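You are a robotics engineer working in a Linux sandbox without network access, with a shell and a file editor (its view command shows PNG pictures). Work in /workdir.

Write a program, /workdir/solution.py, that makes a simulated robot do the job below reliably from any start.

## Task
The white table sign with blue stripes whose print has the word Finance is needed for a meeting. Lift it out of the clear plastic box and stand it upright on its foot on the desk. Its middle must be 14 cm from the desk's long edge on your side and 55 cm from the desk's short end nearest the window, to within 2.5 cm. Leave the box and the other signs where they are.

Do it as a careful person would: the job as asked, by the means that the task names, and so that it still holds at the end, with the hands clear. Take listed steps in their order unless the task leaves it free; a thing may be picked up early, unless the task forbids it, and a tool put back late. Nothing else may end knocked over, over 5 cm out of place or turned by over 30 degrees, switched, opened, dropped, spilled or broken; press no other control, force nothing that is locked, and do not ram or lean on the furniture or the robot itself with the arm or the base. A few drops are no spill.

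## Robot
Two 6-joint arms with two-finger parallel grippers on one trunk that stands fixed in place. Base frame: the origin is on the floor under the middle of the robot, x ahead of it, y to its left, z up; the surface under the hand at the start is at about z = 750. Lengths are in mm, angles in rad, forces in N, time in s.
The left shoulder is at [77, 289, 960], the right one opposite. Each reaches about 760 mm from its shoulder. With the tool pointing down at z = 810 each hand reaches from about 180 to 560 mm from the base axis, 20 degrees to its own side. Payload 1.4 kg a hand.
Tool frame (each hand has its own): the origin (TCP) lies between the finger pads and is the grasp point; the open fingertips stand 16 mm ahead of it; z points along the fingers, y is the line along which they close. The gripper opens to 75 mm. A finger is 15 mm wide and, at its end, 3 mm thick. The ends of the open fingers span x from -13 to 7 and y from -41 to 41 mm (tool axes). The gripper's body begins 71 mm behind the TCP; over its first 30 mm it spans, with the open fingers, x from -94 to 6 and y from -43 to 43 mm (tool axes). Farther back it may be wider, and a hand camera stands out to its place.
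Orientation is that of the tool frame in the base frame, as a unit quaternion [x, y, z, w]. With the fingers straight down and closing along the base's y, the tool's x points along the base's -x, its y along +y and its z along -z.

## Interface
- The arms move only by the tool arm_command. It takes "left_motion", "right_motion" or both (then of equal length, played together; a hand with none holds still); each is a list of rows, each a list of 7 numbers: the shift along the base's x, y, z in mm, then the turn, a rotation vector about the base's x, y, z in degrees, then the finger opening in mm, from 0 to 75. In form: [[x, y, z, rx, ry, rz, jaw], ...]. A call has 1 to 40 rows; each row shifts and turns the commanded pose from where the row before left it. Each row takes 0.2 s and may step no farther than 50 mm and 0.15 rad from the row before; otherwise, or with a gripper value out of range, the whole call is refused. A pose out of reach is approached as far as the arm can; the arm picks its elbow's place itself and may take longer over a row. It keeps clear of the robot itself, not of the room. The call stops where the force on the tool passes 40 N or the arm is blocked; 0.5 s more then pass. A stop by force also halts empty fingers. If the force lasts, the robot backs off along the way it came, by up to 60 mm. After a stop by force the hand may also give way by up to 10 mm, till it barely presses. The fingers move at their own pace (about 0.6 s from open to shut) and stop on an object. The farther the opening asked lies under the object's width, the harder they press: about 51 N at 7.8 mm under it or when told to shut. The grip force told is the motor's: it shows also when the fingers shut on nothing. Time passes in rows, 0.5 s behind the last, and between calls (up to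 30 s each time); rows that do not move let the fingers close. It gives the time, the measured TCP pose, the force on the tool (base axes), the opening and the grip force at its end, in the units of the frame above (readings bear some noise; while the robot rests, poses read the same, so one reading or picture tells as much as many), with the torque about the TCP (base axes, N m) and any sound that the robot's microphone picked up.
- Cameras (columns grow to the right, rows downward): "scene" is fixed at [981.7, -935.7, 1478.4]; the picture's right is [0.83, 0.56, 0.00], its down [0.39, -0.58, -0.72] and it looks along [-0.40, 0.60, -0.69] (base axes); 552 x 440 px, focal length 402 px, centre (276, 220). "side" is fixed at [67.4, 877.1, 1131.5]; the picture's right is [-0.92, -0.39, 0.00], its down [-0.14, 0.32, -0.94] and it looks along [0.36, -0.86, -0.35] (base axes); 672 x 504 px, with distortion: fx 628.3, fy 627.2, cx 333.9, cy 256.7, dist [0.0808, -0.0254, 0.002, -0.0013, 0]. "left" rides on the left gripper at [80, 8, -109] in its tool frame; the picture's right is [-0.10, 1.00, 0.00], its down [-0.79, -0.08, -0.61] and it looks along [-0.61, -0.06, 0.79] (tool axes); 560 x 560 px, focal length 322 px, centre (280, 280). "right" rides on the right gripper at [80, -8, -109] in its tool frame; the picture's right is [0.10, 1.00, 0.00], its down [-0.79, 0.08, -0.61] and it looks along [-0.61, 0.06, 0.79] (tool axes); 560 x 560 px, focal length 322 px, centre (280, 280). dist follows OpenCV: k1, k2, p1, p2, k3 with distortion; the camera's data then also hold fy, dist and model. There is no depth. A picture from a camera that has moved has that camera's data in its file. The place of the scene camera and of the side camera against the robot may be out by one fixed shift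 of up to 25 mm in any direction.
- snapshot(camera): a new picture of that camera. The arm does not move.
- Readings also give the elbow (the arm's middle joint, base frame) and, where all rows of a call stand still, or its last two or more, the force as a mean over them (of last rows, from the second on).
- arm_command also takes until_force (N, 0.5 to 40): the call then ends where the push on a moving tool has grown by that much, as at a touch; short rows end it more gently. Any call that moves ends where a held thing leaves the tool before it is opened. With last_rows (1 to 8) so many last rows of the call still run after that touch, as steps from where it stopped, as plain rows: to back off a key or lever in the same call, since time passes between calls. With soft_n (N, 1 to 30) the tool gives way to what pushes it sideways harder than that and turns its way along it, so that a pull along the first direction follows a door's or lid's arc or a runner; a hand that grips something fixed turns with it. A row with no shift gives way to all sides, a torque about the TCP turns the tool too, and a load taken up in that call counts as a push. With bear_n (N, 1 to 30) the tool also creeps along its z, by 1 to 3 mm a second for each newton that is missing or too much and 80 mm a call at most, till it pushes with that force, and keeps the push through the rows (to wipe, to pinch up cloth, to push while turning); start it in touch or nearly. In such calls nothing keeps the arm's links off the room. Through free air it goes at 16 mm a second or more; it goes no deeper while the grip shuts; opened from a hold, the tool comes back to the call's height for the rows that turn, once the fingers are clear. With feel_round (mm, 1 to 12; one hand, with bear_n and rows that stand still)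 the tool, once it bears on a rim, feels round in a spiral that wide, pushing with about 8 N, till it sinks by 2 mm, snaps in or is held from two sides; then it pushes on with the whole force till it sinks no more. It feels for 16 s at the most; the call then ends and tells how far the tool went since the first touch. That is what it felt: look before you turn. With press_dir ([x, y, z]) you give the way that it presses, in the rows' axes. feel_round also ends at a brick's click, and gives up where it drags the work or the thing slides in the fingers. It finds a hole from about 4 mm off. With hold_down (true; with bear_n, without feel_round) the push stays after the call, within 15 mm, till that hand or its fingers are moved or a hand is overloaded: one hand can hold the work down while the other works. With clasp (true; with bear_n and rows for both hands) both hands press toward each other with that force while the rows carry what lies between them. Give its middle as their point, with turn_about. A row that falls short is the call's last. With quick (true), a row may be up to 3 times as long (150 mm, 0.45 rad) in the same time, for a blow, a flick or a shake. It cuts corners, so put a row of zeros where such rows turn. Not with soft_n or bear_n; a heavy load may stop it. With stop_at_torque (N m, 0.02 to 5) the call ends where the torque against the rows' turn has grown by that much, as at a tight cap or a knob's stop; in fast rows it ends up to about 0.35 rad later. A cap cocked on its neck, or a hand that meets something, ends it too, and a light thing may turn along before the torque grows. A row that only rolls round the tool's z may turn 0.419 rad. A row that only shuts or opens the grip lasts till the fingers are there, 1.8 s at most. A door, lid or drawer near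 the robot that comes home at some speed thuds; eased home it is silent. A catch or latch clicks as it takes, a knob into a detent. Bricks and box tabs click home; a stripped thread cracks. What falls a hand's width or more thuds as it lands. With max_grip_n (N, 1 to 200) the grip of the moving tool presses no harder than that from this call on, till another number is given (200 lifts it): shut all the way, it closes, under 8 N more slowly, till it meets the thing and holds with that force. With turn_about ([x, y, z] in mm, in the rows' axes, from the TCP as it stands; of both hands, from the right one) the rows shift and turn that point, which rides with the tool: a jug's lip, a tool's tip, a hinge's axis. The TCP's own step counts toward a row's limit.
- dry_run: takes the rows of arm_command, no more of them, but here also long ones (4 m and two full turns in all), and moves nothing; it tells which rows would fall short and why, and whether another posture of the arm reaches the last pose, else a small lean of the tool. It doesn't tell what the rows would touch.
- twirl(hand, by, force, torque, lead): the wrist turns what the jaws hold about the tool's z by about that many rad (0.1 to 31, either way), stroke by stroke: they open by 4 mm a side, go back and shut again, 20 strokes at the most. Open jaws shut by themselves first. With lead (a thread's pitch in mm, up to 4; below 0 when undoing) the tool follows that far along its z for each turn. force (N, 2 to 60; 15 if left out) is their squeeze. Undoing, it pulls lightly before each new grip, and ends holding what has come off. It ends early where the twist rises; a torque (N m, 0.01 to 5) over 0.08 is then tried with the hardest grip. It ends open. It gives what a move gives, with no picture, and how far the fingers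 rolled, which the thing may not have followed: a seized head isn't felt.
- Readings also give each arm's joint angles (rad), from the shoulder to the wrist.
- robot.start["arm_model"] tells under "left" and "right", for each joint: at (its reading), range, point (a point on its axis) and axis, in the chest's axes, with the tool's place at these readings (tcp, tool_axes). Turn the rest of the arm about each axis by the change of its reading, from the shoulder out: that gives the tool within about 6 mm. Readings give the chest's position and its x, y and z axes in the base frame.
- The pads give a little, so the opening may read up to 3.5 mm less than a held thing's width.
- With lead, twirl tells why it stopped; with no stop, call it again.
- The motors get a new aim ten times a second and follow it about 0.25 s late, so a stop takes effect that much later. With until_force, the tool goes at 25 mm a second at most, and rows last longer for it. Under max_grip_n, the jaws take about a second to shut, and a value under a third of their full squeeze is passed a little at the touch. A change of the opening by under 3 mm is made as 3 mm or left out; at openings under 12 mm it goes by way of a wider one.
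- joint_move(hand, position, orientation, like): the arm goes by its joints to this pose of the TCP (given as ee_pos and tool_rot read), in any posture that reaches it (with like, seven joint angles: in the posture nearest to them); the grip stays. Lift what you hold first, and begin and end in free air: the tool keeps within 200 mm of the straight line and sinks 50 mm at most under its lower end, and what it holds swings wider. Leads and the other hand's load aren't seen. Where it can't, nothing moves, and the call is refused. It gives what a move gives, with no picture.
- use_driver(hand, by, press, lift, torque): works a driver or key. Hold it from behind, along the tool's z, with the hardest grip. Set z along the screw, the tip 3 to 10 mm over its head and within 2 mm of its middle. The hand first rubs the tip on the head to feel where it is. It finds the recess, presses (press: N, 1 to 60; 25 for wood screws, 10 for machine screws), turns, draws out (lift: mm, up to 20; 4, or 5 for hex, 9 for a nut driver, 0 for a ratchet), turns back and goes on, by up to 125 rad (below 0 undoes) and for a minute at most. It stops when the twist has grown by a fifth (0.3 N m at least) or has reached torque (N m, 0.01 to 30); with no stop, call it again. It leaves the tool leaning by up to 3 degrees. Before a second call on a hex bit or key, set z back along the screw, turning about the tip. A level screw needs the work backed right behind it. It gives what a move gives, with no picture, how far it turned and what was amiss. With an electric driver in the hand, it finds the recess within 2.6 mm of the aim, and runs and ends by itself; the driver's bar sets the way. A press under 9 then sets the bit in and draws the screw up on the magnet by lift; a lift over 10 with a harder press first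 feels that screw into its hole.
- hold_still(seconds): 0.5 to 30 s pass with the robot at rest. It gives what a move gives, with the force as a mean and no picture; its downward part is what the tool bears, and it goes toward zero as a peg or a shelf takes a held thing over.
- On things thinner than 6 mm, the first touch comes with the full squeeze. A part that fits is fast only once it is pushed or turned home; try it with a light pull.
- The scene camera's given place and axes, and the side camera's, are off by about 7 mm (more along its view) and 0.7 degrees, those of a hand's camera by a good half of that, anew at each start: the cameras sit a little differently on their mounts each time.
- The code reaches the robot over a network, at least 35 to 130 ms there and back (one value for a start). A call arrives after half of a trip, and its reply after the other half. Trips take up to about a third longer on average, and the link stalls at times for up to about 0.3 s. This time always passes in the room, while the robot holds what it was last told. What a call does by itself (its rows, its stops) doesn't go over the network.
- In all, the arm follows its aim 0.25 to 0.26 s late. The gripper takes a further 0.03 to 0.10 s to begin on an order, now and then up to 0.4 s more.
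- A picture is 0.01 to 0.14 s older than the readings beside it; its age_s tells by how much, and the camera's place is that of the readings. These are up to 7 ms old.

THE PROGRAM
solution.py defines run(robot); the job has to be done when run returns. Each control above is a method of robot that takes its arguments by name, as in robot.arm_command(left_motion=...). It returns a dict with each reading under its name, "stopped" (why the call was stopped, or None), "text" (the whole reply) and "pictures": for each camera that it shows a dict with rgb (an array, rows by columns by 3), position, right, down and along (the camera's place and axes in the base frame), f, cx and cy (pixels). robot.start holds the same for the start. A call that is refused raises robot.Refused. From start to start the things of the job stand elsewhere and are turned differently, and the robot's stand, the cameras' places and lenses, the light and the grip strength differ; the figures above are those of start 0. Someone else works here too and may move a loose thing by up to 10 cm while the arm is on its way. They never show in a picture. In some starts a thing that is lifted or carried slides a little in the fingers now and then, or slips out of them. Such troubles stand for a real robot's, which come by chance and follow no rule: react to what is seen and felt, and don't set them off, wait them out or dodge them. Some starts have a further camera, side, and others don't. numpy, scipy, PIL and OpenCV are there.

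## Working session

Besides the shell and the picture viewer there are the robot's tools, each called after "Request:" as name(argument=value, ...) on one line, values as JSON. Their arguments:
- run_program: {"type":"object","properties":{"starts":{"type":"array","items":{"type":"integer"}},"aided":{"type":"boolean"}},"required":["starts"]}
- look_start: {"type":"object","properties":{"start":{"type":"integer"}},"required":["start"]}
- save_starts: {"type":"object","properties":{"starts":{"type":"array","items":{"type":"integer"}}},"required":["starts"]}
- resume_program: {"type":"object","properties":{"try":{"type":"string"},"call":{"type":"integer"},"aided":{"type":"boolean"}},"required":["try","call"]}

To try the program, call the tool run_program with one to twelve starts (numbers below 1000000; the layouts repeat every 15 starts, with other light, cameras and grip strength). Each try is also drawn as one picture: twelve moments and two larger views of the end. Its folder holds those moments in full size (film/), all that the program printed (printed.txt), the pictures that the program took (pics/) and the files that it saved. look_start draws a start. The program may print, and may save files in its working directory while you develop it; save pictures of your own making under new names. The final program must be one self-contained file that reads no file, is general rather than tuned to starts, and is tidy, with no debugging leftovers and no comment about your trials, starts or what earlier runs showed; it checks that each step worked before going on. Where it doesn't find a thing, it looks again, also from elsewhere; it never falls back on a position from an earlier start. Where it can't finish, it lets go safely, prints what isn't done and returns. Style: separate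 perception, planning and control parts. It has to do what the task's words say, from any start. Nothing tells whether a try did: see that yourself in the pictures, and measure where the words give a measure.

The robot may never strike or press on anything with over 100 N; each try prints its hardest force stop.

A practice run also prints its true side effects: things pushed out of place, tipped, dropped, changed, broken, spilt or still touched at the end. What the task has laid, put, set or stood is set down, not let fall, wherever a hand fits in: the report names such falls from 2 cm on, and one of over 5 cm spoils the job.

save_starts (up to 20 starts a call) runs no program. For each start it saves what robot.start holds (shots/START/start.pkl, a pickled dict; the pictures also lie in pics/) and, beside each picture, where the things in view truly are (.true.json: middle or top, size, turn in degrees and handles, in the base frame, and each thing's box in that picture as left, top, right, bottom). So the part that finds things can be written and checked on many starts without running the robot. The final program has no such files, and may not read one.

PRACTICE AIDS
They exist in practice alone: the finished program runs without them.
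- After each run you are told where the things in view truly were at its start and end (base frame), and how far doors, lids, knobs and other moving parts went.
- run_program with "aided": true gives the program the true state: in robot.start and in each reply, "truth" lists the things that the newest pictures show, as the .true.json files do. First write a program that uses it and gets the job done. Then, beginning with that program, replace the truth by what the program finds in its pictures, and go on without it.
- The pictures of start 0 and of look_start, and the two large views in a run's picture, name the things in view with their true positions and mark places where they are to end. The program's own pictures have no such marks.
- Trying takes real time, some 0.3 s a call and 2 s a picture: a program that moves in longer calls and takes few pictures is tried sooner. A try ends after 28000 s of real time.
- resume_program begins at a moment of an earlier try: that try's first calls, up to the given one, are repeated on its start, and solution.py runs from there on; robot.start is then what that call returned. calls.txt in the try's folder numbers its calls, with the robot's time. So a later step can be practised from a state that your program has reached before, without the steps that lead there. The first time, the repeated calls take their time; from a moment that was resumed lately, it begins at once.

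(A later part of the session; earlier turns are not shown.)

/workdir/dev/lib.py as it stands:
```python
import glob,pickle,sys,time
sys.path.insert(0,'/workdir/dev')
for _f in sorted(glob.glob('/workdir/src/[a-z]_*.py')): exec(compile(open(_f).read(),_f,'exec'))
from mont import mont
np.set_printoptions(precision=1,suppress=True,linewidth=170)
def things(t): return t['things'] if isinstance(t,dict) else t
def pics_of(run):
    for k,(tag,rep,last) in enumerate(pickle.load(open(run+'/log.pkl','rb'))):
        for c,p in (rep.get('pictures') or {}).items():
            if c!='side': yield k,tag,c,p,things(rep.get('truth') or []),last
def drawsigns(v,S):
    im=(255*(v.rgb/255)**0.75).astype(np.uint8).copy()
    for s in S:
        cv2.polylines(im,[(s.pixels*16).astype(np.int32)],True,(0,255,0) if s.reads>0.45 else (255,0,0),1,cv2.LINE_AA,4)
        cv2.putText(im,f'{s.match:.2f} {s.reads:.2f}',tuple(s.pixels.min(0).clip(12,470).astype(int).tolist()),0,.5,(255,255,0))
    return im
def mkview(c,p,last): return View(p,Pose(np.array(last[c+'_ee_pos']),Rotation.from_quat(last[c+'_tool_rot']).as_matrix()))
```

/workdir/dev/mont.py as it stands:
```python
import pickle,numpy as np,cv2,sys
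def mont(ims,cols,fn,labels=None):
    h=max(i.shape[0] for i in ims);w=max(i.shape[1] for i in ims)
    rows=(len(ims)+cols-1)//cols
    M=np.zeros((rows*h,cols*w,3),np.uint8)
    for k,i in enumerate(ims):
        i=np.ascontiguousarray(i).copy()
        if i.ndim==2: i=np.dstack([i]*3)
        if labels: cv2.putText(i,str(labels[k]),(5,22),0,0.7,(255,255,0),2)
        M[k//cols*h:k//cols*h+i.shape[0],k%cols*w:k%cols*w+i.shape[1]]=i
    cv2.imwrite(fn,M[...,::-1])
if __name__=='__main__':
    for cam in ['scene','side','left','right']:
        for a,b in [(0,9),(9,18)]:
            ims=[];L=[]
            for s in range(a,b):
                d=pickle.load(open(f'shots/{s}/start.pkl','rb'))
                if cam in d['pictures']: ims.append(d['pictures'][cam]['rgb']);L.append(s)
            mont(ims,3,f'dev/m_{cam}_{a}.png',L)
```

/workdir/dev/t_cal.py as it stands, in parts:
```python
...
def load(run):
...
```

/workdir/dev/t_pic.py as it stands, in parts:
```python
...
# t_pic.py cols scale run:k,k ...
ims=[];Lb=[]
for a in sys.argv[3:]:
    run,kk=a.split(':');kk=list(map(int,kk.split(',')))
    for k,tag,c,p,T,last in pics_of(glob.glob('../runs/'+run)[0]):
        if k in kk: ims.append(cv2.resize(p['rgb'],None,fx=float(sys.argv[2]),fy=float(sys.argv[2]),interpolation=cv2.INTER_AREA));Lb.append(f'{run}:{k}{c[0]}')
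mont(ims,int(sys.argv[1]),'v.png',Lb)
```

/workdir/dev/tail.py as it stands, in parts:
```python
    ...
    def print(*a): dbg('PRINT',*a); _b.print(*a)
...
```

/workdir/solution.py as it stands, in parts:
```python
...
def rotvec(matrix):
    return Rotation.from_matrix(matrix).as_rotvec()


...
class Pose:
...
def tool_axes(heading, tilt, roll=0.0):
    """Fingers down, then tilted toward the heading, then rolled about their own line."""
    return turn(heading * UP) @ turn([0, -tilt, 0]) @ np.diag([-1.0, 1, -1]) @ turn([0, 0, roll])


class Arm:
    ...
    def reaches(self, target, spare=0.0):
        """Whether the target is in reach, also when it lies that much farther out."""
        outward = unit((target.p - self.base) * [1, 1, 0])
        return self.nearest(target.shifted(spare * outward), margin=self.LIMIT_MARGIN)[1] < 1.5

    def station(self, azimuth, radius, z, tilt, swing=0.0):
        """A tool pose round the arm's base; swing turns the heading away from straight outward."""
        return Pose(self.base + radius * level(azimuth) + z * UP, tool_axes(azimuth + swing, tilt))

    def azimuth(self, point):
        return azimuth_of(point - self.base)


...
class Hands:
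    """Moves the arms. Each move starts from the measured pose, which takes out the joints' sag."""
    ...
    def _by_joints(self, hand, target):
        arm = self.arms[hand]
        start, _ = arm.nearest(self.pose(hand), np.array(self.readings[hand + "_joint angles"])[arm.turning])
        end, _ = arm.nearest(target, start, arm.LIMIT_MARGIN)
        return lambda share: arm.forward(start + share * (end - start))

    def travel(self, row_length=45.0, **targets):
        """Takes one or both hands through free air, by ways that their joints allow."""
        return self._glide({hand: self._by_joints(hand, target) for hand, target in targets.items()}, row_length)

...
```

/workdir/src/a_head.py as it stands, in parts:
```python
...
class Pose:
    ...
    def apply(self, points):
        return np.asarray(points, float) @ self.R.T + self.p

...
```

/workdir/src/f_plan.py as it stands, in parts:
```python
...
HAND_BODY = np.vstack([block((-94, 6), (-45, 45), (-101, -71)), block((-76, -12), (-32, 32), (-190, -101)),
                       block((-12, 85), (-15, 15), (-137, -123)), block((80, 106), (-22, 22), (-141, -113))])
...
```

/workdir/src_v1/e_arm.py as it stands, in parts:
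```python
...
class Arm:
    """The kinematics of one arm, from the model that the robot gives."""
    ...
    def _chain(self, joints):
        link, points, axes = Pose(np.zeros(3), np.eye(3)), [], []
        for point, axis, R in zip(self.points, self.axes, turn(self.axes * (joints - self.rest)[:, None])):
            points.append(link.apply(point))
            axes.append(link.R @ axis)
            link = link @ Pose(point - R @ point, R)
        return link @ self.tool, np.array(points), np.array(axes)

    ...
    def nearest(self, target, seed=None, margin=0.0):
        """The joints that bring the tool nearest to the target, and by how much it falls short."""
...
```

```bash
cd /workdir; python - <<'E'
import pickle,numpy as np
log=pickle.load(open('runs/017_start62/log.pkl','rb'))
for k in (67,68,69,70,71,72,73):
    tag,rep,last=log[k]
    print(k,tag[-30:],rep['left_ee_pos'],rep['left_joint angles'],rep['left_elbow']); print('   ',rep['text'].split('\ntime')[0][:420].replace('\n',' / '))
log=pickle.load(open('runs/017_start61/log.pkl','rb'))
for k in (47,48,49,50,51):
    tag,rep,last=log[k]
    print(k,tag[-30:],rep['left_ee_pos'],rep['left_joint angles'],rep['left_elbow']); print('   ',rep['text'].split('\ntime')[0][:420].replace('\n',' / '))
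print(log[0][1]['arm_model']['left']['range'])
E
```

```text
67 et_down/g/lower_to_touch/nudge [354.3, -197.9, 788.3] [1.15, 0.909, 0.0, 1.794, -0.44, 2.204, 1.901] [153.0, 92.0, 1121.9]
    time: 107.0 / left_ee_pos: [354.3, -197.9, 788.3] / left_tool_rot: [-0.438, 0.751, -0.391, 0.301] / left_force: [0.3, -1.7, -1.6] / left_wrist_torque: [0.09, -0.22, 0.04] / left_width: 4.0 / left_grip_force: 55.1 / left_joint angles: [1.15, 0.909, 0.0, 1.794, -0.44, 2.204, 1.901] / left_elbow: [153.0, 92.0, 1121.9] / right_ee_pos: [187.1, -482.4, 1039.1] / right_tool_rot: [0.459, 0.881, -0.052, 0.1] / right_force: [1.0, -1.7, 0.7] / right_w
68 h/set_down/tip_upright/set_jaw [352.7, -198.8, 787.2] [1.148, 0.909, 0.0, 1.794, -0.435, 2.19, 1.908] [153.0, 92.0, 1121.9]
    time: 108.4 / left_ee_pos: [352.7, -198.8, 787.2] / left_tool_rot: [-0.439, 0.754, -0.391, 0.293] / left_force: [0.9, -1.7, -2.8] / left_mean force: [0.56, -1.93, -2.25] / left_wrist_torque: [0.0, -0.13, 0.03] / left_width: 13.2 / left_grip_force: 0.2 / left_joint angles: [1.148, 0.909, 0.0, 1.794, -0.435, 2.19, 1.908] / left_elbow: [153.0, 92.0, 1121.9] / right_ee_pos: [187.0, -482.4, 1039.1] / right_tool_rot: [0.459, 0.881, -0.052, 0.1]
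69 h/set_down/tip_upright [317.7, -184.6, 779.0] [1.211, 0.873, 0.0, 1.925, -0.499, 2.234, 1.97] [138.1, 92.0, 1129.8]
    time: 110.3 / left_ee_pos: [317.7, -184.6, 779.0] / left_tool_rot: [-0.444, 0.752, -0.393, 0.29] / left_force: [2.6, -3.9, -3.3] / left_wrist_torque: [-0.02, -0.02, -0.05] / left_width: 12.8 / left_grip_force: 0.1 / left_joint angles: [1.211, 0.873, 0.0, 1.925, -0.499, 2.234, 1.97] / left_elbow: [138.1, 92.0, 1129.8] / left hand out of reach, approached as far as the arm can: row 7 (row 7: the arm would meet the robot's body; short by
70 h/set_down/let_go/set_jaw [323.3, -189.3, 795.2] [1.211, 0.855, 0.0, 1.922, -0.524, 2.258, 1.981] [136.9, 95.0, 1133.0]
    time: 111.7 / left_ee_pos: [323.3, -189.3, 795.2] / left_tool_rot: [-0.453, 0.734, -0.411, 0.294] / left_force: [-0.7, 0.8, 1.1] / left_mean force: [0.56, 0.26, 0.48] / left_wrist_torque: [-0.07, 0.1, -0.05] / left_width: 54.4 / left_grip_force: 0.1 / left_joint angles: [1.211, 0.855, 0.0, 1.922, -0.524, 2.258, 1.981] / left_elbow: [136.9, 95.0, 1133.0] / right_ee_pos: [187.0, -482.4, 1039.1] / right_tool_rot: [0.459, 0.881, -0.052, 0.1] / 
71 h/set_down/let_go/straight [323.3, -189.3, 795.3] [1.211, 0.855, 0.0, 1.922, -0.524, 2.258, 1.981] [136.9, 95.0, 1133.0]
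    time: 112.4 / left_ee_pos: [323.3, -189.3, 795.3] / left_tool_rot: [-0.453, 0.734, -0.411, 0.294] / left_force: [1.3, 0.8, 0.7] / left_wrist_torque: [-0.06, -0.01, -0.08] / left_width: 54.4 / left_grip_force: 0.0 / left_joint angles: [1.211, 0.855, 0.0, 1.922, -0.524, 2.258, 1.981] / left_elbow: [136.9, 95.0, 1133.0] / left hand out of reach, approached as far as the arm can: row 1 (row 1: the arm would meet the robot's body; short by
72 ook_round/raise_hands/straight [323.0, -189.1, 795.6] [1.211, 0.852, 0.0, 1.922, -0.517, 2.257, 1.981] [137.0, 95.0, 1134.2]
    time: 113.2 / left_ee_pos: [323.0, -189.1, 795.6] / left_tool_rot: [-0.453, 0.735, -0.41, 0.294] / left_force: [1.6, -2.4, -0.9] / left_wrist_torque: [-0.08, -0.06, 0.0] / left_width: 54.4 / left_grip_force: 0.1 / left_joint angles: [1.211, 0.852, 0.0, 1.922, -0.517, 2.257, 1.981] / left_elbow: [137.0, 95.0, 1134.2] / left hand out of reach, approached as far as the arm can: row 1 (row 1: the arm would meet the robot's body; short by 
73 g/look_round/sweep/travel [374.5, 402.1, 1055.1] [-0.375, 0.103, 0.0, 1.415, 1.349, 1.237, -0.962] [104.0, 317.2, 1223.0]
    time: 119.5 / left_ee_pos: [374.5, 402.1, 1055.1] / left_tool_rot: [0.304, 0.929, -0.045, 0.209] / left_force: [0.9, -0.4, -2.2] / left_wrist_torque: [0.02, -0.03, 0.06] / left_width: 0.0 / left_grip_force: 39.6 / left_joint angles: [-0.375, 0.103, 0.0, 1.415, 1.349, 1.237, -0.962] / left_elbow: [104.0, 317.2, 1223.0] / right_ee_pos: [186.9, -482.3, 1039.1] / right_tool_rot: [0.46, 0.88, -0.052, 0.1] / right_force: [0.8, -1.8, 1.0] / right_
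47 pick_up/travel [578.9, 241.0, 982.7] [0.155, 0.965, 0.0, 0.403, 1.363, 1.784, 0.3] [294.0, 263.0, 1110.0]
    time: 73.5 / left_ee_pos: [578.9, 241.0, 982.7] / left_tool_rot: [-0.092, 0.969, 0.055, 0.221] / left_force: [7.0, -0.7, 0.8] / left_wrist_torque: [-0.01, 0.04, -0.04] / left_width: 0.0 / left_grip_force: 44.0 / left_joint angles: [0.155, 0.965, 0.0, 0.403, 1.363, 1.784, 0.3] / left_elbow: [294.0, 263.0, 1110.0] / right_ee_pos: [183.9, -479.4, 1039.8] / right_tool_rot: [0.465, 0.878, -0.052, 0.098] / right_force: [0.7, 0.1, 1.0] / right_wri
48 pick_up/straight [582.5, 240.2, 968.9] [0.157, 1.023, 0.0, 0.344, 1.386, 1.787, 0.305] [302.0, 262.0, 1097.9]
    time: 74.8 / left_ee_pos: [582.5, 240.2, 968.9] / left_tool_rot: [-0.093, 0.971, 0.059, 0.212] / left_force: [-5.9, 1.1, -3.5] / left_wrist_torque: [-0.16, -0.92, -0.02] / left_width: 62.5 / left_grip_force: 0.0 / left_joint angles: [0.157, 1.023, 0.0, 0.344, 1.386, 1.787, 0.305] / left_elbow: [302.0, 262.0, 1097.9] / left hand out of reach, approached as far as the arm can: row 4 (row 4: joint 4 at its end (1 is at the shoulder); sho
49 ower_through_free_air/straight [495.5, 253.0, 863.2] [0.161, 1.066, 0.0, 0.705, 1.471, 1.791, 0.316] [308.0, 259.8, 1087.1]
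    time: 80.5 / left_ee_pos: [495.5, 253.0, 863.2] / left_tool_rot: [-0.072, 0.99, 0.119, -0.024] / left_force: [0.7, 0.2, 0.1] / left_wrist_torque: [-0.08, -0.35, -0.02] / left_width: 62.5 / left_grip_force: 0.0 / left_joint angles: [0.161, 1.066, 0.0, 0.705, 1.471, 1.791, 0.316] / left_elbow: [308.0, 259.8, 1087.1] / left hand out of reach, approached as far as the arm can: row 12 (row 12: joint 4 at its end (1 is at the shoulder); sho
50 ower_through_free_air/straight [496.4, 253.1, 859.1] [0.159, 1.075, 0.0, 0.705, 1.463, 1.791, 0.316] [309.2, 260.0, 1085.1]
    time: 81.6 / left_ee_pos: [496.4, 253.1, 859.1] / left_tool_rot: [-0.072, 0.99, 0.119, -0.024] / left_force: [0.7, -0.2, -0.5] / left_wrist_torque: [0.0, -0.08, -0.01] / left_width: 62.5 / left_grip_force: 0.1 / left_joint angles: [0.159, 1.075, 0.0, 0.705, 1.463, 1.791, 0.316] / left_elbow: [309.2, 260.0, 1085.1] / right_ee_pos: [184.0, -479.3, 1039.7] / right_tool_rot: [0.465, 0.878, -0.051, 0.097] / right_force: [0.0, -0.1, -0.1] / right
51 ook_round/raise_hands/straight [509.6, 250.8, 875.3] [0.161, 1.065, 0.0, 0.649, 1.464, 1.791, 0.316] [307.8, 260.1, 1088.0]
    time: 82.8 / left_ee_pos: [509.6, 250.8, 875.3] / left_tool_rot: [-0.076, 0.991, 0.111, 0.009] / left_force: [3.6, 0.0, -1.5] / left_wrist_torque: [-0.06, -0.46, -0.05] / left_width: 62.5 / left_grip_force: 0.0 / left_joint angles: [0.161, 1.065, 0.0, 0.649, 1.464, 1.791, 0.316] / left_elbow: [307.8, 260.1, 1088.0] / left hand out of reach, approached as far as the arm can: row 2 (row 2: joint 4 at its end (1 is at the shoulder); shor
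[[-2.58309, 3.01942], [-1.53589, 2.05949], [0.0, 0.0], [0.03491, 3.05433], [-1.53589, 1.53589], [0.03491, 3.10669], [-2.05949, 2.05949]]
```

View /workdir/runs/017_start62/film.png

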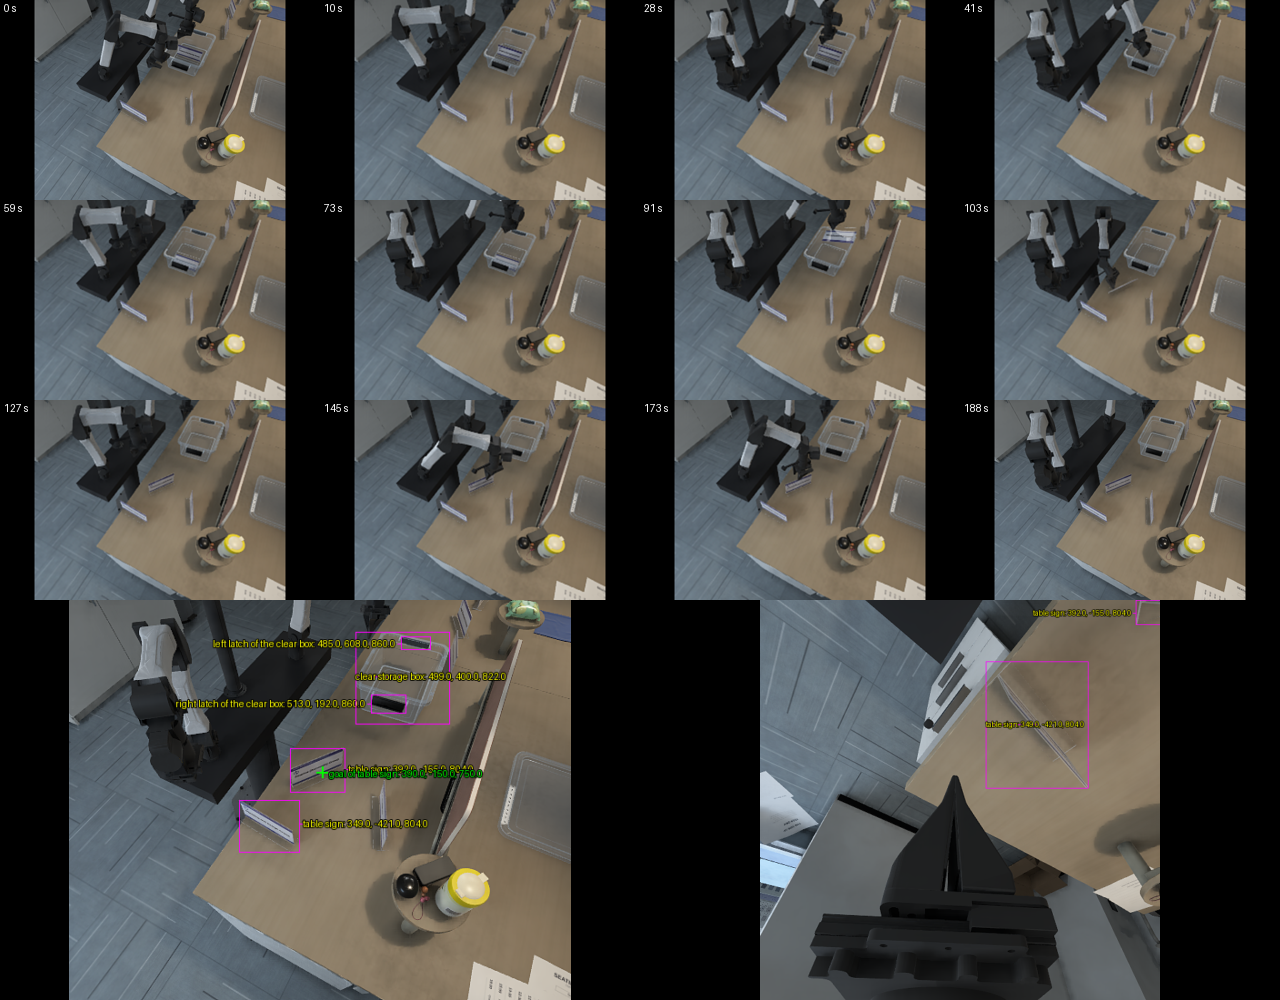

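```bash
cd /workdir; cat src/[a-z]_*.py > solution.py; cat >> solution.py <<'E'

def run(robot):
    import pickle
    H=Hands(robot); rng=np.random.default_rng(0); out=[]
    H.travel(right=H.arms['right'].station(np.radians(-55),220,1040,.22))
    for hand in ('left','right'):
        if hand=='right': H.travel(left=H.arms['left'].station(np.radians(30),300,1040,.4))
        arm=H.arms[hand]; n=0
        while n<(260 if hand=='left' else 140):
            p=np.array([rng.uniform(250,480),rng.uniform(-330,0),rng.choice([785,785,850,950])])
            t=Pose(p,tool_axes(arm.azimuth(p)+rng.uniform(-.8,.8),rng.uniform(.6,1.1),rng.choice([-1,1])*rng.uniform(1.2,1.9)))
            if not arm.reaches(t): continue
            c=H._by_joints(hand,t); P=[c(s) for s in np.linspace(0,1,15)]
            rows=[[*(b.p-a.p).tolist(),*np.degrees(rotvec(b.R@a.R.T)).tolist(),20.] for a,b in zip(P,P[1:])]
            try: r=robot.dry_run(**{hand+'_motion':rows})
            except robot.Refused as e: r={'text':'REF '+str(e)}
            out.append((hand,t.p,t.R,r['text'])); n+=1
    pickle.dump((robot.start,out),open('probe.pkl','wb'))
E
```

```text
(no output)
```

Request:
run_program(starts=[62], aided=true)

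```text
start 62: the program ran to its end; ended at 25 s after 402 calls; force stops 0; side effects: none; picture: runs/018_start62/film.png
truly, at the start (base frame, mm): table sign middle [473.0, 219.0, 808.0], turned 0.0 degrees; right desk top [540.0, -80.0, 750.0], turned -90.0 degrees; clear storage box middle [472.0, 221.0, 822.0], turned -89.0 degrees; right latch of the clear box middle [474.0, 13.0, 860.0], turned to 158.0 degrees (shut 0.0, open 158.0); left latch of the clear box middle [470.0, 429.0, 860.0], turned to 158.0 degrees (shut 0.0, open 158.0); table sign middle [349.0, -421.0, 804.0], turned 174.0 degrees; table sign middle [664.0, -230.0, 804.0], turned -67.0 degrees
truly, at the end (base frame, mm): table sign middle [473.0, 219.0, 808.0], turned 0.0 degrees; right desk top [540.0, -80.0, 750.0], turned -90.0 degrees; left latch of the clear box middle [470.0, 429.0, 860.0], turned to 158.0 degrees (shut 0.0, open 158.0); table sign middle [349.0, -421.0, 804.0], turned 174.0 degrees; clear storage box middle [472.0, 221.0, 822.0], turned -89.0 degrees
truly, parts that move: right latch of the clear box turns from 0 (shut) to 158 (open) degrees: 158 at the start, 158 to 158 on the way, 158 at the end; left latch of the clear box turns from 0 (shut) to 158 (open) degrees: 158 at the start, 158 to 158 on the way, 158 at the end
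```

```bash
cd /workdir/dev; cat > t_body.py <<'E'
from lib import *
import re,collections
import matplotlib; matplotlib.use('Agg'); import matplotlib.pyplot as plt
st,out=pickle.load(open('../runs/018_start62/probe.pkl','rb'))
print(collections.Counter(re.sub(r'[\d.]+','#',o[3])[:150] for o in out).most_common(8))
A={h:Arm(st,h) for h in('left','right')}
D=[]
for h,p,R,t in out:
    j,_=A[h].nearest(Pose(p,R)); _,pts,_=A[h]._chain(j)
    bad=bool(re.search(r"row 14: the arm would meet the robot's body",t)) or "robot's body" in t
    D.append((h=='left',bad,*pts[3],*pts[4],*(p-190*R[:,2]),*Pose(p,R).apply(HAND_BODY).min(0)))
D=np.array(D)
f,ax=plt.subplots(2,4,figsize=(16,8))
for i in range(4):
    for r,(a,b) in enumerate(((1,0),(0,2))):
        ax[r,i].scatter(D[:,2+3*i+a],D[:,2+3*i+b],c=np.where(D[:,1]>0,'r',np.where(D[:,0]>0,'g','b')),s=10); ax[r,i].grid(); ax[r,i].set_title(['j4','j5','back','bodymin'][i]+' '+'xyz'[a]+'xyz'[b])
plt.tight_layout();plt.savefig('v.png',dpi=80)
print(D[:,1].sum(), [o[3][:400] for o in out if "body" in o[3]][:2])
E
python t_body.py 2>&1 | tail -8
```

```text
Traceback (most recent call last):
  File "/workdir/dev/t_body.py", line 3, in <module>
    import matplotlib; matplotlib.use('Agg'); import matplotlib.pyplot as plt
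    ^^^^^^^^^^^^^^^^^
ModuleNotFoundError: No module named 'matplotlib'
```

```bash
cd /workdir/dev; python - <<'E'
s=open('t_body.py').read()
s=s.replace("import matplotlib; matplotlib.use('Agg'); import matplotlib.pyplot as plt\n","")
a=s.index("f,ax=");b=s.index("print(D[:,1]")
s=s[:a]+'''ims=[];Lb=[]
for a,b in ((1,0),(2,0)):
    for i in range(3):
        im=np.full((400,440,3),255,np.uint8); o=(-400 if a==1 else 780); k=(.65 if a==1 else 1.2)
        for v in range(0,400,50): cv2.line(im,(0,399-v),(440,399-v),(200,200,200)); cv2.putText(im,str(v),(0,397-v),0,.35,(0,0,0))
        for u in range(-400,1200,100): cv2.line(im,(int((u-o)*k),0),(int((u-o)*k),400),(200,200,200)); cv2.putText(im,str(u),(int((u-o)*k),380),0,.35,(0,0,0))
        for d in D: cv2.circle(im,(int((d[2+3*i+a]-o)*k),int(399-d[2+3*i+b])),3,(255,0,0) if d[1] else (0,160,0) if d[0] else (0,0,255),-1)
        ims.append(im);Lb.append(['j4','j5','back'][i]+' x over '+'xyz'[a])
mont(ims,3,'v.png',Lb)
'''+s[b:]
open('t_body.py','w').write(s)
E
python t_body.py 2>&1 | tail -8 | cut -c1-1500
```

```text
[('every row is in reach', 358), ("left hand would fall short: row # (row #: the arm would meet the robot's body; short by # mm and # rad; no clear posture reaches the last pose from he", 21), ("right hand would fall short: row # (row #: the arm would meet the robot's body; short by # mm and # rad; no clear posture reaches the last pose from h", 9), ("left hand would fall short: row #, # (row #: the arm would meet the robot's body; short by # mm and # rad; no clear posture reaches the last pose from", 7), ("right hand would fall short: row #, #, # (row #: the arm would meet the robot's body; short by # mm and # rad; no clear posture reaches the last pose ", 2), ("left hand would fall short: row #, #, # (row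 #: the arm would meet the robot's body; short by # mm and # rad; no clear posture reaches the last pose f", 1), ("right hand would fall short: row #, #, #, #, #, # (row #: the arm would meet the robot's body; short by # mm and # rad; no clear posture reaches the l", 1), ("right hand would fall short: row #, # (row #: the arm would meet the robot's body; short by # mm and # rad; no clear posture reaches the last pose fro", 1)]
42.0 ["left hand would fall short: row 14 (row 14: the arm would meet the robot's body; short by 15.0 mm and 0.105 rad; no clear posture reaches the last pose from here; it does with the tool turned by [-0.105, 0.122, -0.209] rad about the base axes)", "left hand would fall short: row 14 (row 14: the arm would meet the robot's body; short by 37.0 mm and 0.105 rad; no clear posture reaches the last pose from here; it does with the tool turned by [-0.14, 0.14, -0.175] rad about the base axes)"]
```

View /workdir/dev/v.png

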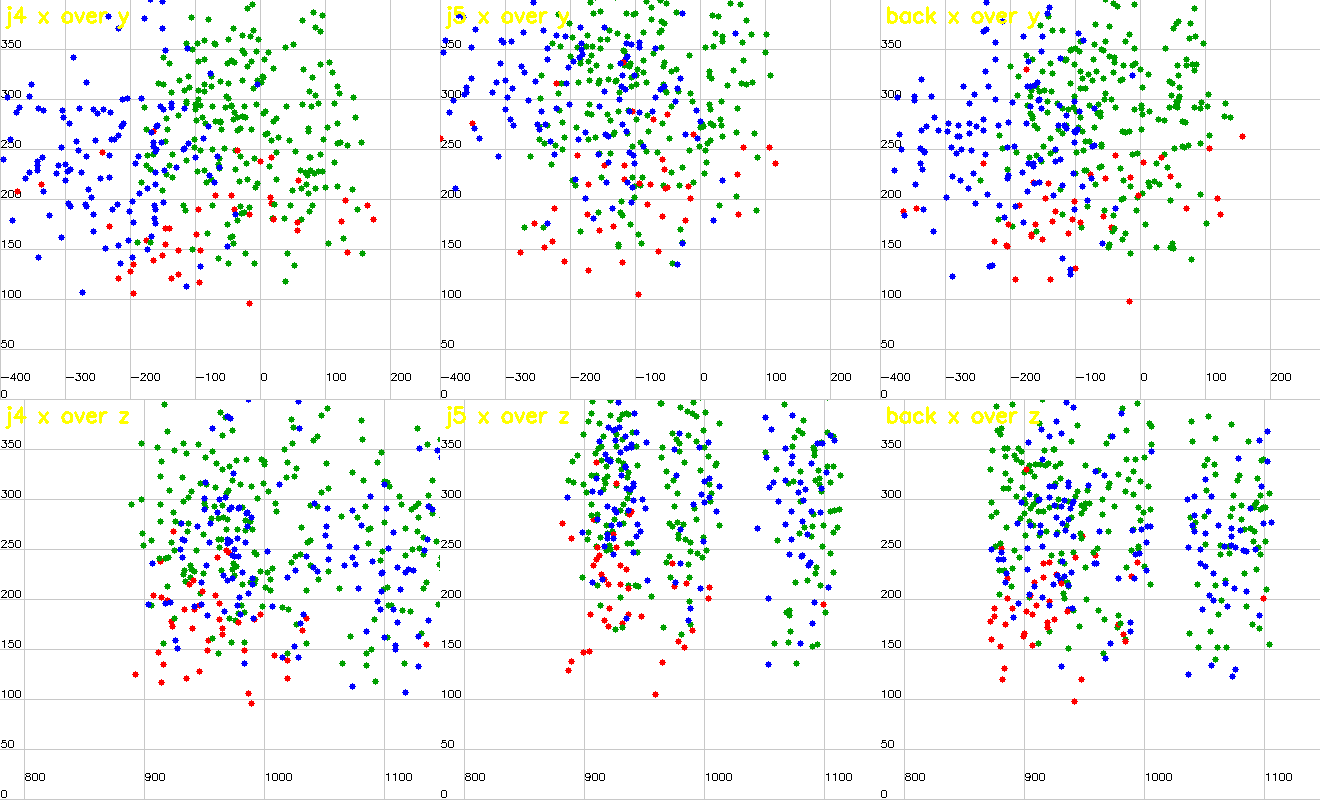

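```bash
cd /workdir/dev; cat > t_body2.py <<'E'
from lib import *
st,out=pickle.load(open('../runs/018_start62/probe.pkl','rb'))
A={h:Arm(st,h) for h in('left','right')}
rows=[]
for h,p,R,t in out:
    j,_=A[h].nearest(Pose(p,R)); _,pts,_=A[h]._chain(j)
    B=Pose(p,R).apply(HAND_BODY)
    rows.append((B[:,0].min(),"robot's body" in t,h[0],B[B[:,0].argmin()],pts[3],p))
rows.sort(key=lambda r:r[0])
for lo in range(0,260,20):
    r=[x for x in rows if lo<=x[0]<lo+20]
    print(lo,'bad z',sorted(int(x[3][2]) for x in r if x[1]),'ok z',sorted(int(x[3][2]) for x in r if not x[1])[:7])
print([x for x in rows if x[1] and x[0]>170])
E
python t_body2.py
```

```text
0 bad z [] ok z []
20 bad z [] ok z []
40 bad z [919] ok z []
60 bad z [838] ok z []
80 bad z [820, 834, 853, 871, 921, 950] ok z [916, 1005, 1033, 1061, 1078]
100 bad z [802, 823, 837, 845, 851, 855, 882, 883, 883, 901, 930, 939, 956] ok z [900, 906, 907, 910, 912, 921, 928]
120 bad z [803, 839, 841, 847, 856, 866, 874, 876, 881, 910, 1072] ok z [873, 907, 929, 945, 961, 997, 998]
140 bad z [825, 838, 864, 881, 882, 888, 900, 902, 905] ok z [833, 864, 869, 873, 875, 886, 890]
160 bad z [] ok z [803, 818, 846, 848, 861, 870, 871]
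180 bad z [] ok z [804, 809, 821, 834, 836, 860, 872]
200 bad z [] ok z [810, 813, 847, 855, 860, 865, 865]
220 bad z [] ok z [806, 812, 814, 825, 828, 836, 837]
240 bad z [] ok z [827, 839, 849, 849, 851, 852, 862]
[(np.float64(267.7762946563311), True, 'r', array([ 267.8, -135.1,  863.2]), array([ 267.3, -163.7,  924.5]), array([454.6, -91.7, 785. ]))]
```

```bash
cd /workdir/dev; cat > t_reach.py <<'E'
from lib import *
import re
for run in sorted(sum((glob.glob(f'../runs/{a}*') for a in sys.argv[1:]),[])):
    o=[];mx=999
    for k,(tag,rep,last) in enumerate(pickle.load(open(run+'/log.pkl','rb'))):
        if 'left_ee_pos' not in rep: continue
        for h in('left','right'):
            B=Pose(np.array(rep[h+'_ee_pos']),Rotation.from_quat(rep[h+'_tool_rot']).as_matrix()).apply(HAND_BODY)
            if (B[:,2]<950).any(): mx=min(mx,B[B[:,2]<950,0].min())
        m=re.search(r'(left|right) hand out of reach.*?\(row \d+: (.*?); short by ([\d.]+) mm and ([\d.]+)',rep['text'])
        if m: o.append(f"{k}:{'/'.join(tag.split('/')[-2:])} {m[1][0]} {m[2][:26]} {m[3]} {m[4]}")
    print(run[8:],f'{mx:.0f}',*o,sep=' | ')
E
python t_reach.py 013 014 015 016 | cut -c1-330
```

```text
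013_start20 | 147
013_start21 | 155
013_start22 | 232
013_start23 | 250
013_start24 | 157
013_start25 | 125
013_start26 | 152
013_start27 | 188 | 29:carry/straight l joint 4 at its end (1 is a 7.0 0.0
013_start28 | 207
013_start29 | 215
013_start30 | 145
013_start33 | 319 | 32:let_go/straight l joint 4 at its end (1 is a 12.0 0.0
014_start101 | 152
014_start1010 | 164
014_start1111 | 197
014_start202 | 301 | 33:let_go/straight l joint 4 at its end (1 is a 9.0 0.0
014_start303 | 145
014_start33 | 168
014_start404 | 252
014_start505 | 289 | 33:let_go/straight l joint 4 at its end (1 is a 20.0 0.0
014_start606 | 135
014_start707 | 181
014_start808 | 196
014_start909 | 145
015_start45 | 148
015_start47 | 215
015_start48 | 129
015_start49 | 225 | 92:raise_hands/straight r joint 4 at its end (1 is a 7.0 0.0
015_start54 | 148
015_start55 | 153
016_start61 | 286
016_start62 | 227
```

```bash
cd /workdir/dev; sed -i 's/<950/<Z/g; s/^import re/import re; Z=915/' t_reach.py; python t_reach.py 013 014 015 016 | cut -d'|' -f2 | sort -n | tr '\n' ' '; cat >> t_body2.py <<'E'
for Z in (880,900,915,930,950,1000):
    def m(p,R):
        B=Pose(p,R).apply(HAND_BODY); return B[B[:,2]<Z,0].min() if (B[:,2]<Z).any() else 999
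    print(Z,'bad',sorted(int(m(p,R)) for h,p,R,t in out if "robot's body" in t)[-14:],'ok',sorted(int(m(p,R)) for h,p,R,t in out if "robot's body" not in t)[:10])
E
python t_body2.py | tail -6
```

```text
 129  144  146  147  150  152  154  155  155  156  161  184  184  190  197  202  215  215   222  227  229  230  232  246   249  250  258  287  293   302   319  320  880 bad [142, 143, 143, 146, 148, 153, 155, 159, 160, 161, 165, 174, 267, 999] ok [113, 126, 133, 135, 146, 146, 148, 149, 153, 154]
900 bad [138, 139, 140, 142, 143, 148, 151, 152, 152, 155, 157, 159, 267, 999] ok [104, 108, 114, 121, 124, 127, 128, 130, 133, 144]
915 bad [138, 138, 139, 141, 142, 146, 148, 150, 152, 155, 157, 159, 267, 999] ok [101, 104, 108, 111, 112, 116, 116, 130, 133, 133]
930 bad [138, 138, 139, 141, 142, 146, 148, 150, 152, 155, 157, 159, 267, 999] ok [97, 104, 108, 111, 112, 116, 116, 118, 130, 132]
950 bad [138, 138, 139, 141, 142, 146, 148, 150, 152, 155, 157, 159, 267, 999] ok [97, 104, 108, 111, 112, 116, 116, 117, 118, 126]
1000 bad [138, 138, 139, 141, 142, 146, 148, 149, 150, 152, 155, 157, 159, 267] ok [97, 99, 104, 108, 109, 111, 112, 113, 116, 116]
```

```bash
cd /workdir/dev; python - <<'E'
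from lib import *
for run in sorted(glob.glob('../runs/01[345]*')):
    o=[]
    for k,(tag,rep,last) in enumerate(pickle.load(open(run+'/log.pkl','rb'))):
        if 'left_ee_pos' not in rep: continue
        B=Pose(np.array(rep['left_ee_pos']),Rotation.from_quat(rep['left_tool_rot']).as_matrix()).apply(HAND_BODY)
        b=B[B[:,0].argmin()]
        if b[0]<165 and b[2]<1000 and 'nudge' not in tag: o.append(f"{'/'.join(tag.split('/')[-2:])[-14:]} {b[0]:.0f},{b[2]:.0f}")
    if o: print(run[8:],*o,sep=' | ')
E
```

```text
013_start20 | et_go/straight 147,935
013_start21 | carry/straight 157,947 | _at_held/swing 157,947 | carry/straight 156,922 | let_go/set_jaw 157,912 | et_go/straight 119,990
013_start24 | carry/straight 158,995 | _at_held/swing 158,995 | carry/straight 156,971 | let_go/set_jaw 156,960
013_start25 | carry/straight 149,936 | _at_held/swing 149,936 | carry/straight 145,907 | let_go/set_jaw 145,891 | et_go/straight 116,974
013_start26 | carry/straight 155,958 | _at_held/swing 155,958 | carry/straight 153,934 | let_go/set_jaw 153,921
013_start30 | et_go/straight 141,952
014_start101 | carry/straight 159,932 | _at_held/swing 159,932 | carry/straight 153,910 | let_go/set_jaw 153,895 | et_go/straight 125,979
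014_start1010 | et_go/straight 157,966
014_start303 | carry/straight 152,960 | _at_held/swing 152,960 | carry/straight 146,932 | let_go/set_jaw 146,918
014_start606 | carry/straight 162,938 | _at_held/swing 162,938 | carry/straight 158,907 | let_go/set_jaw 158,890 | et_go/straight 126,968
014_start909 | carry/straight 149,948 | _at_held/swing 149,948 | carry/straight 146,931 | let_go/set_jaw 146,914 | et_go/straight 127,999
015_start45 | et_go/straight 143,954
015_start48 | go/straight 130,927 | _at_held/swing 130,927 | go/straight 129,916 | let_go/set_jaw 131,893 | et_go/straight 96,977
015_start54 | go/straight 151,958 | _at_held/swing 151,958 | go/straight 149,937 | let_go/set_jaw 148,918
015_start55 | go/straight 153,939 | _at_held/swing 153,939 | go/straight 155,910 | let_go/set_jaw 157,893 | et_go/straight 129,978
```

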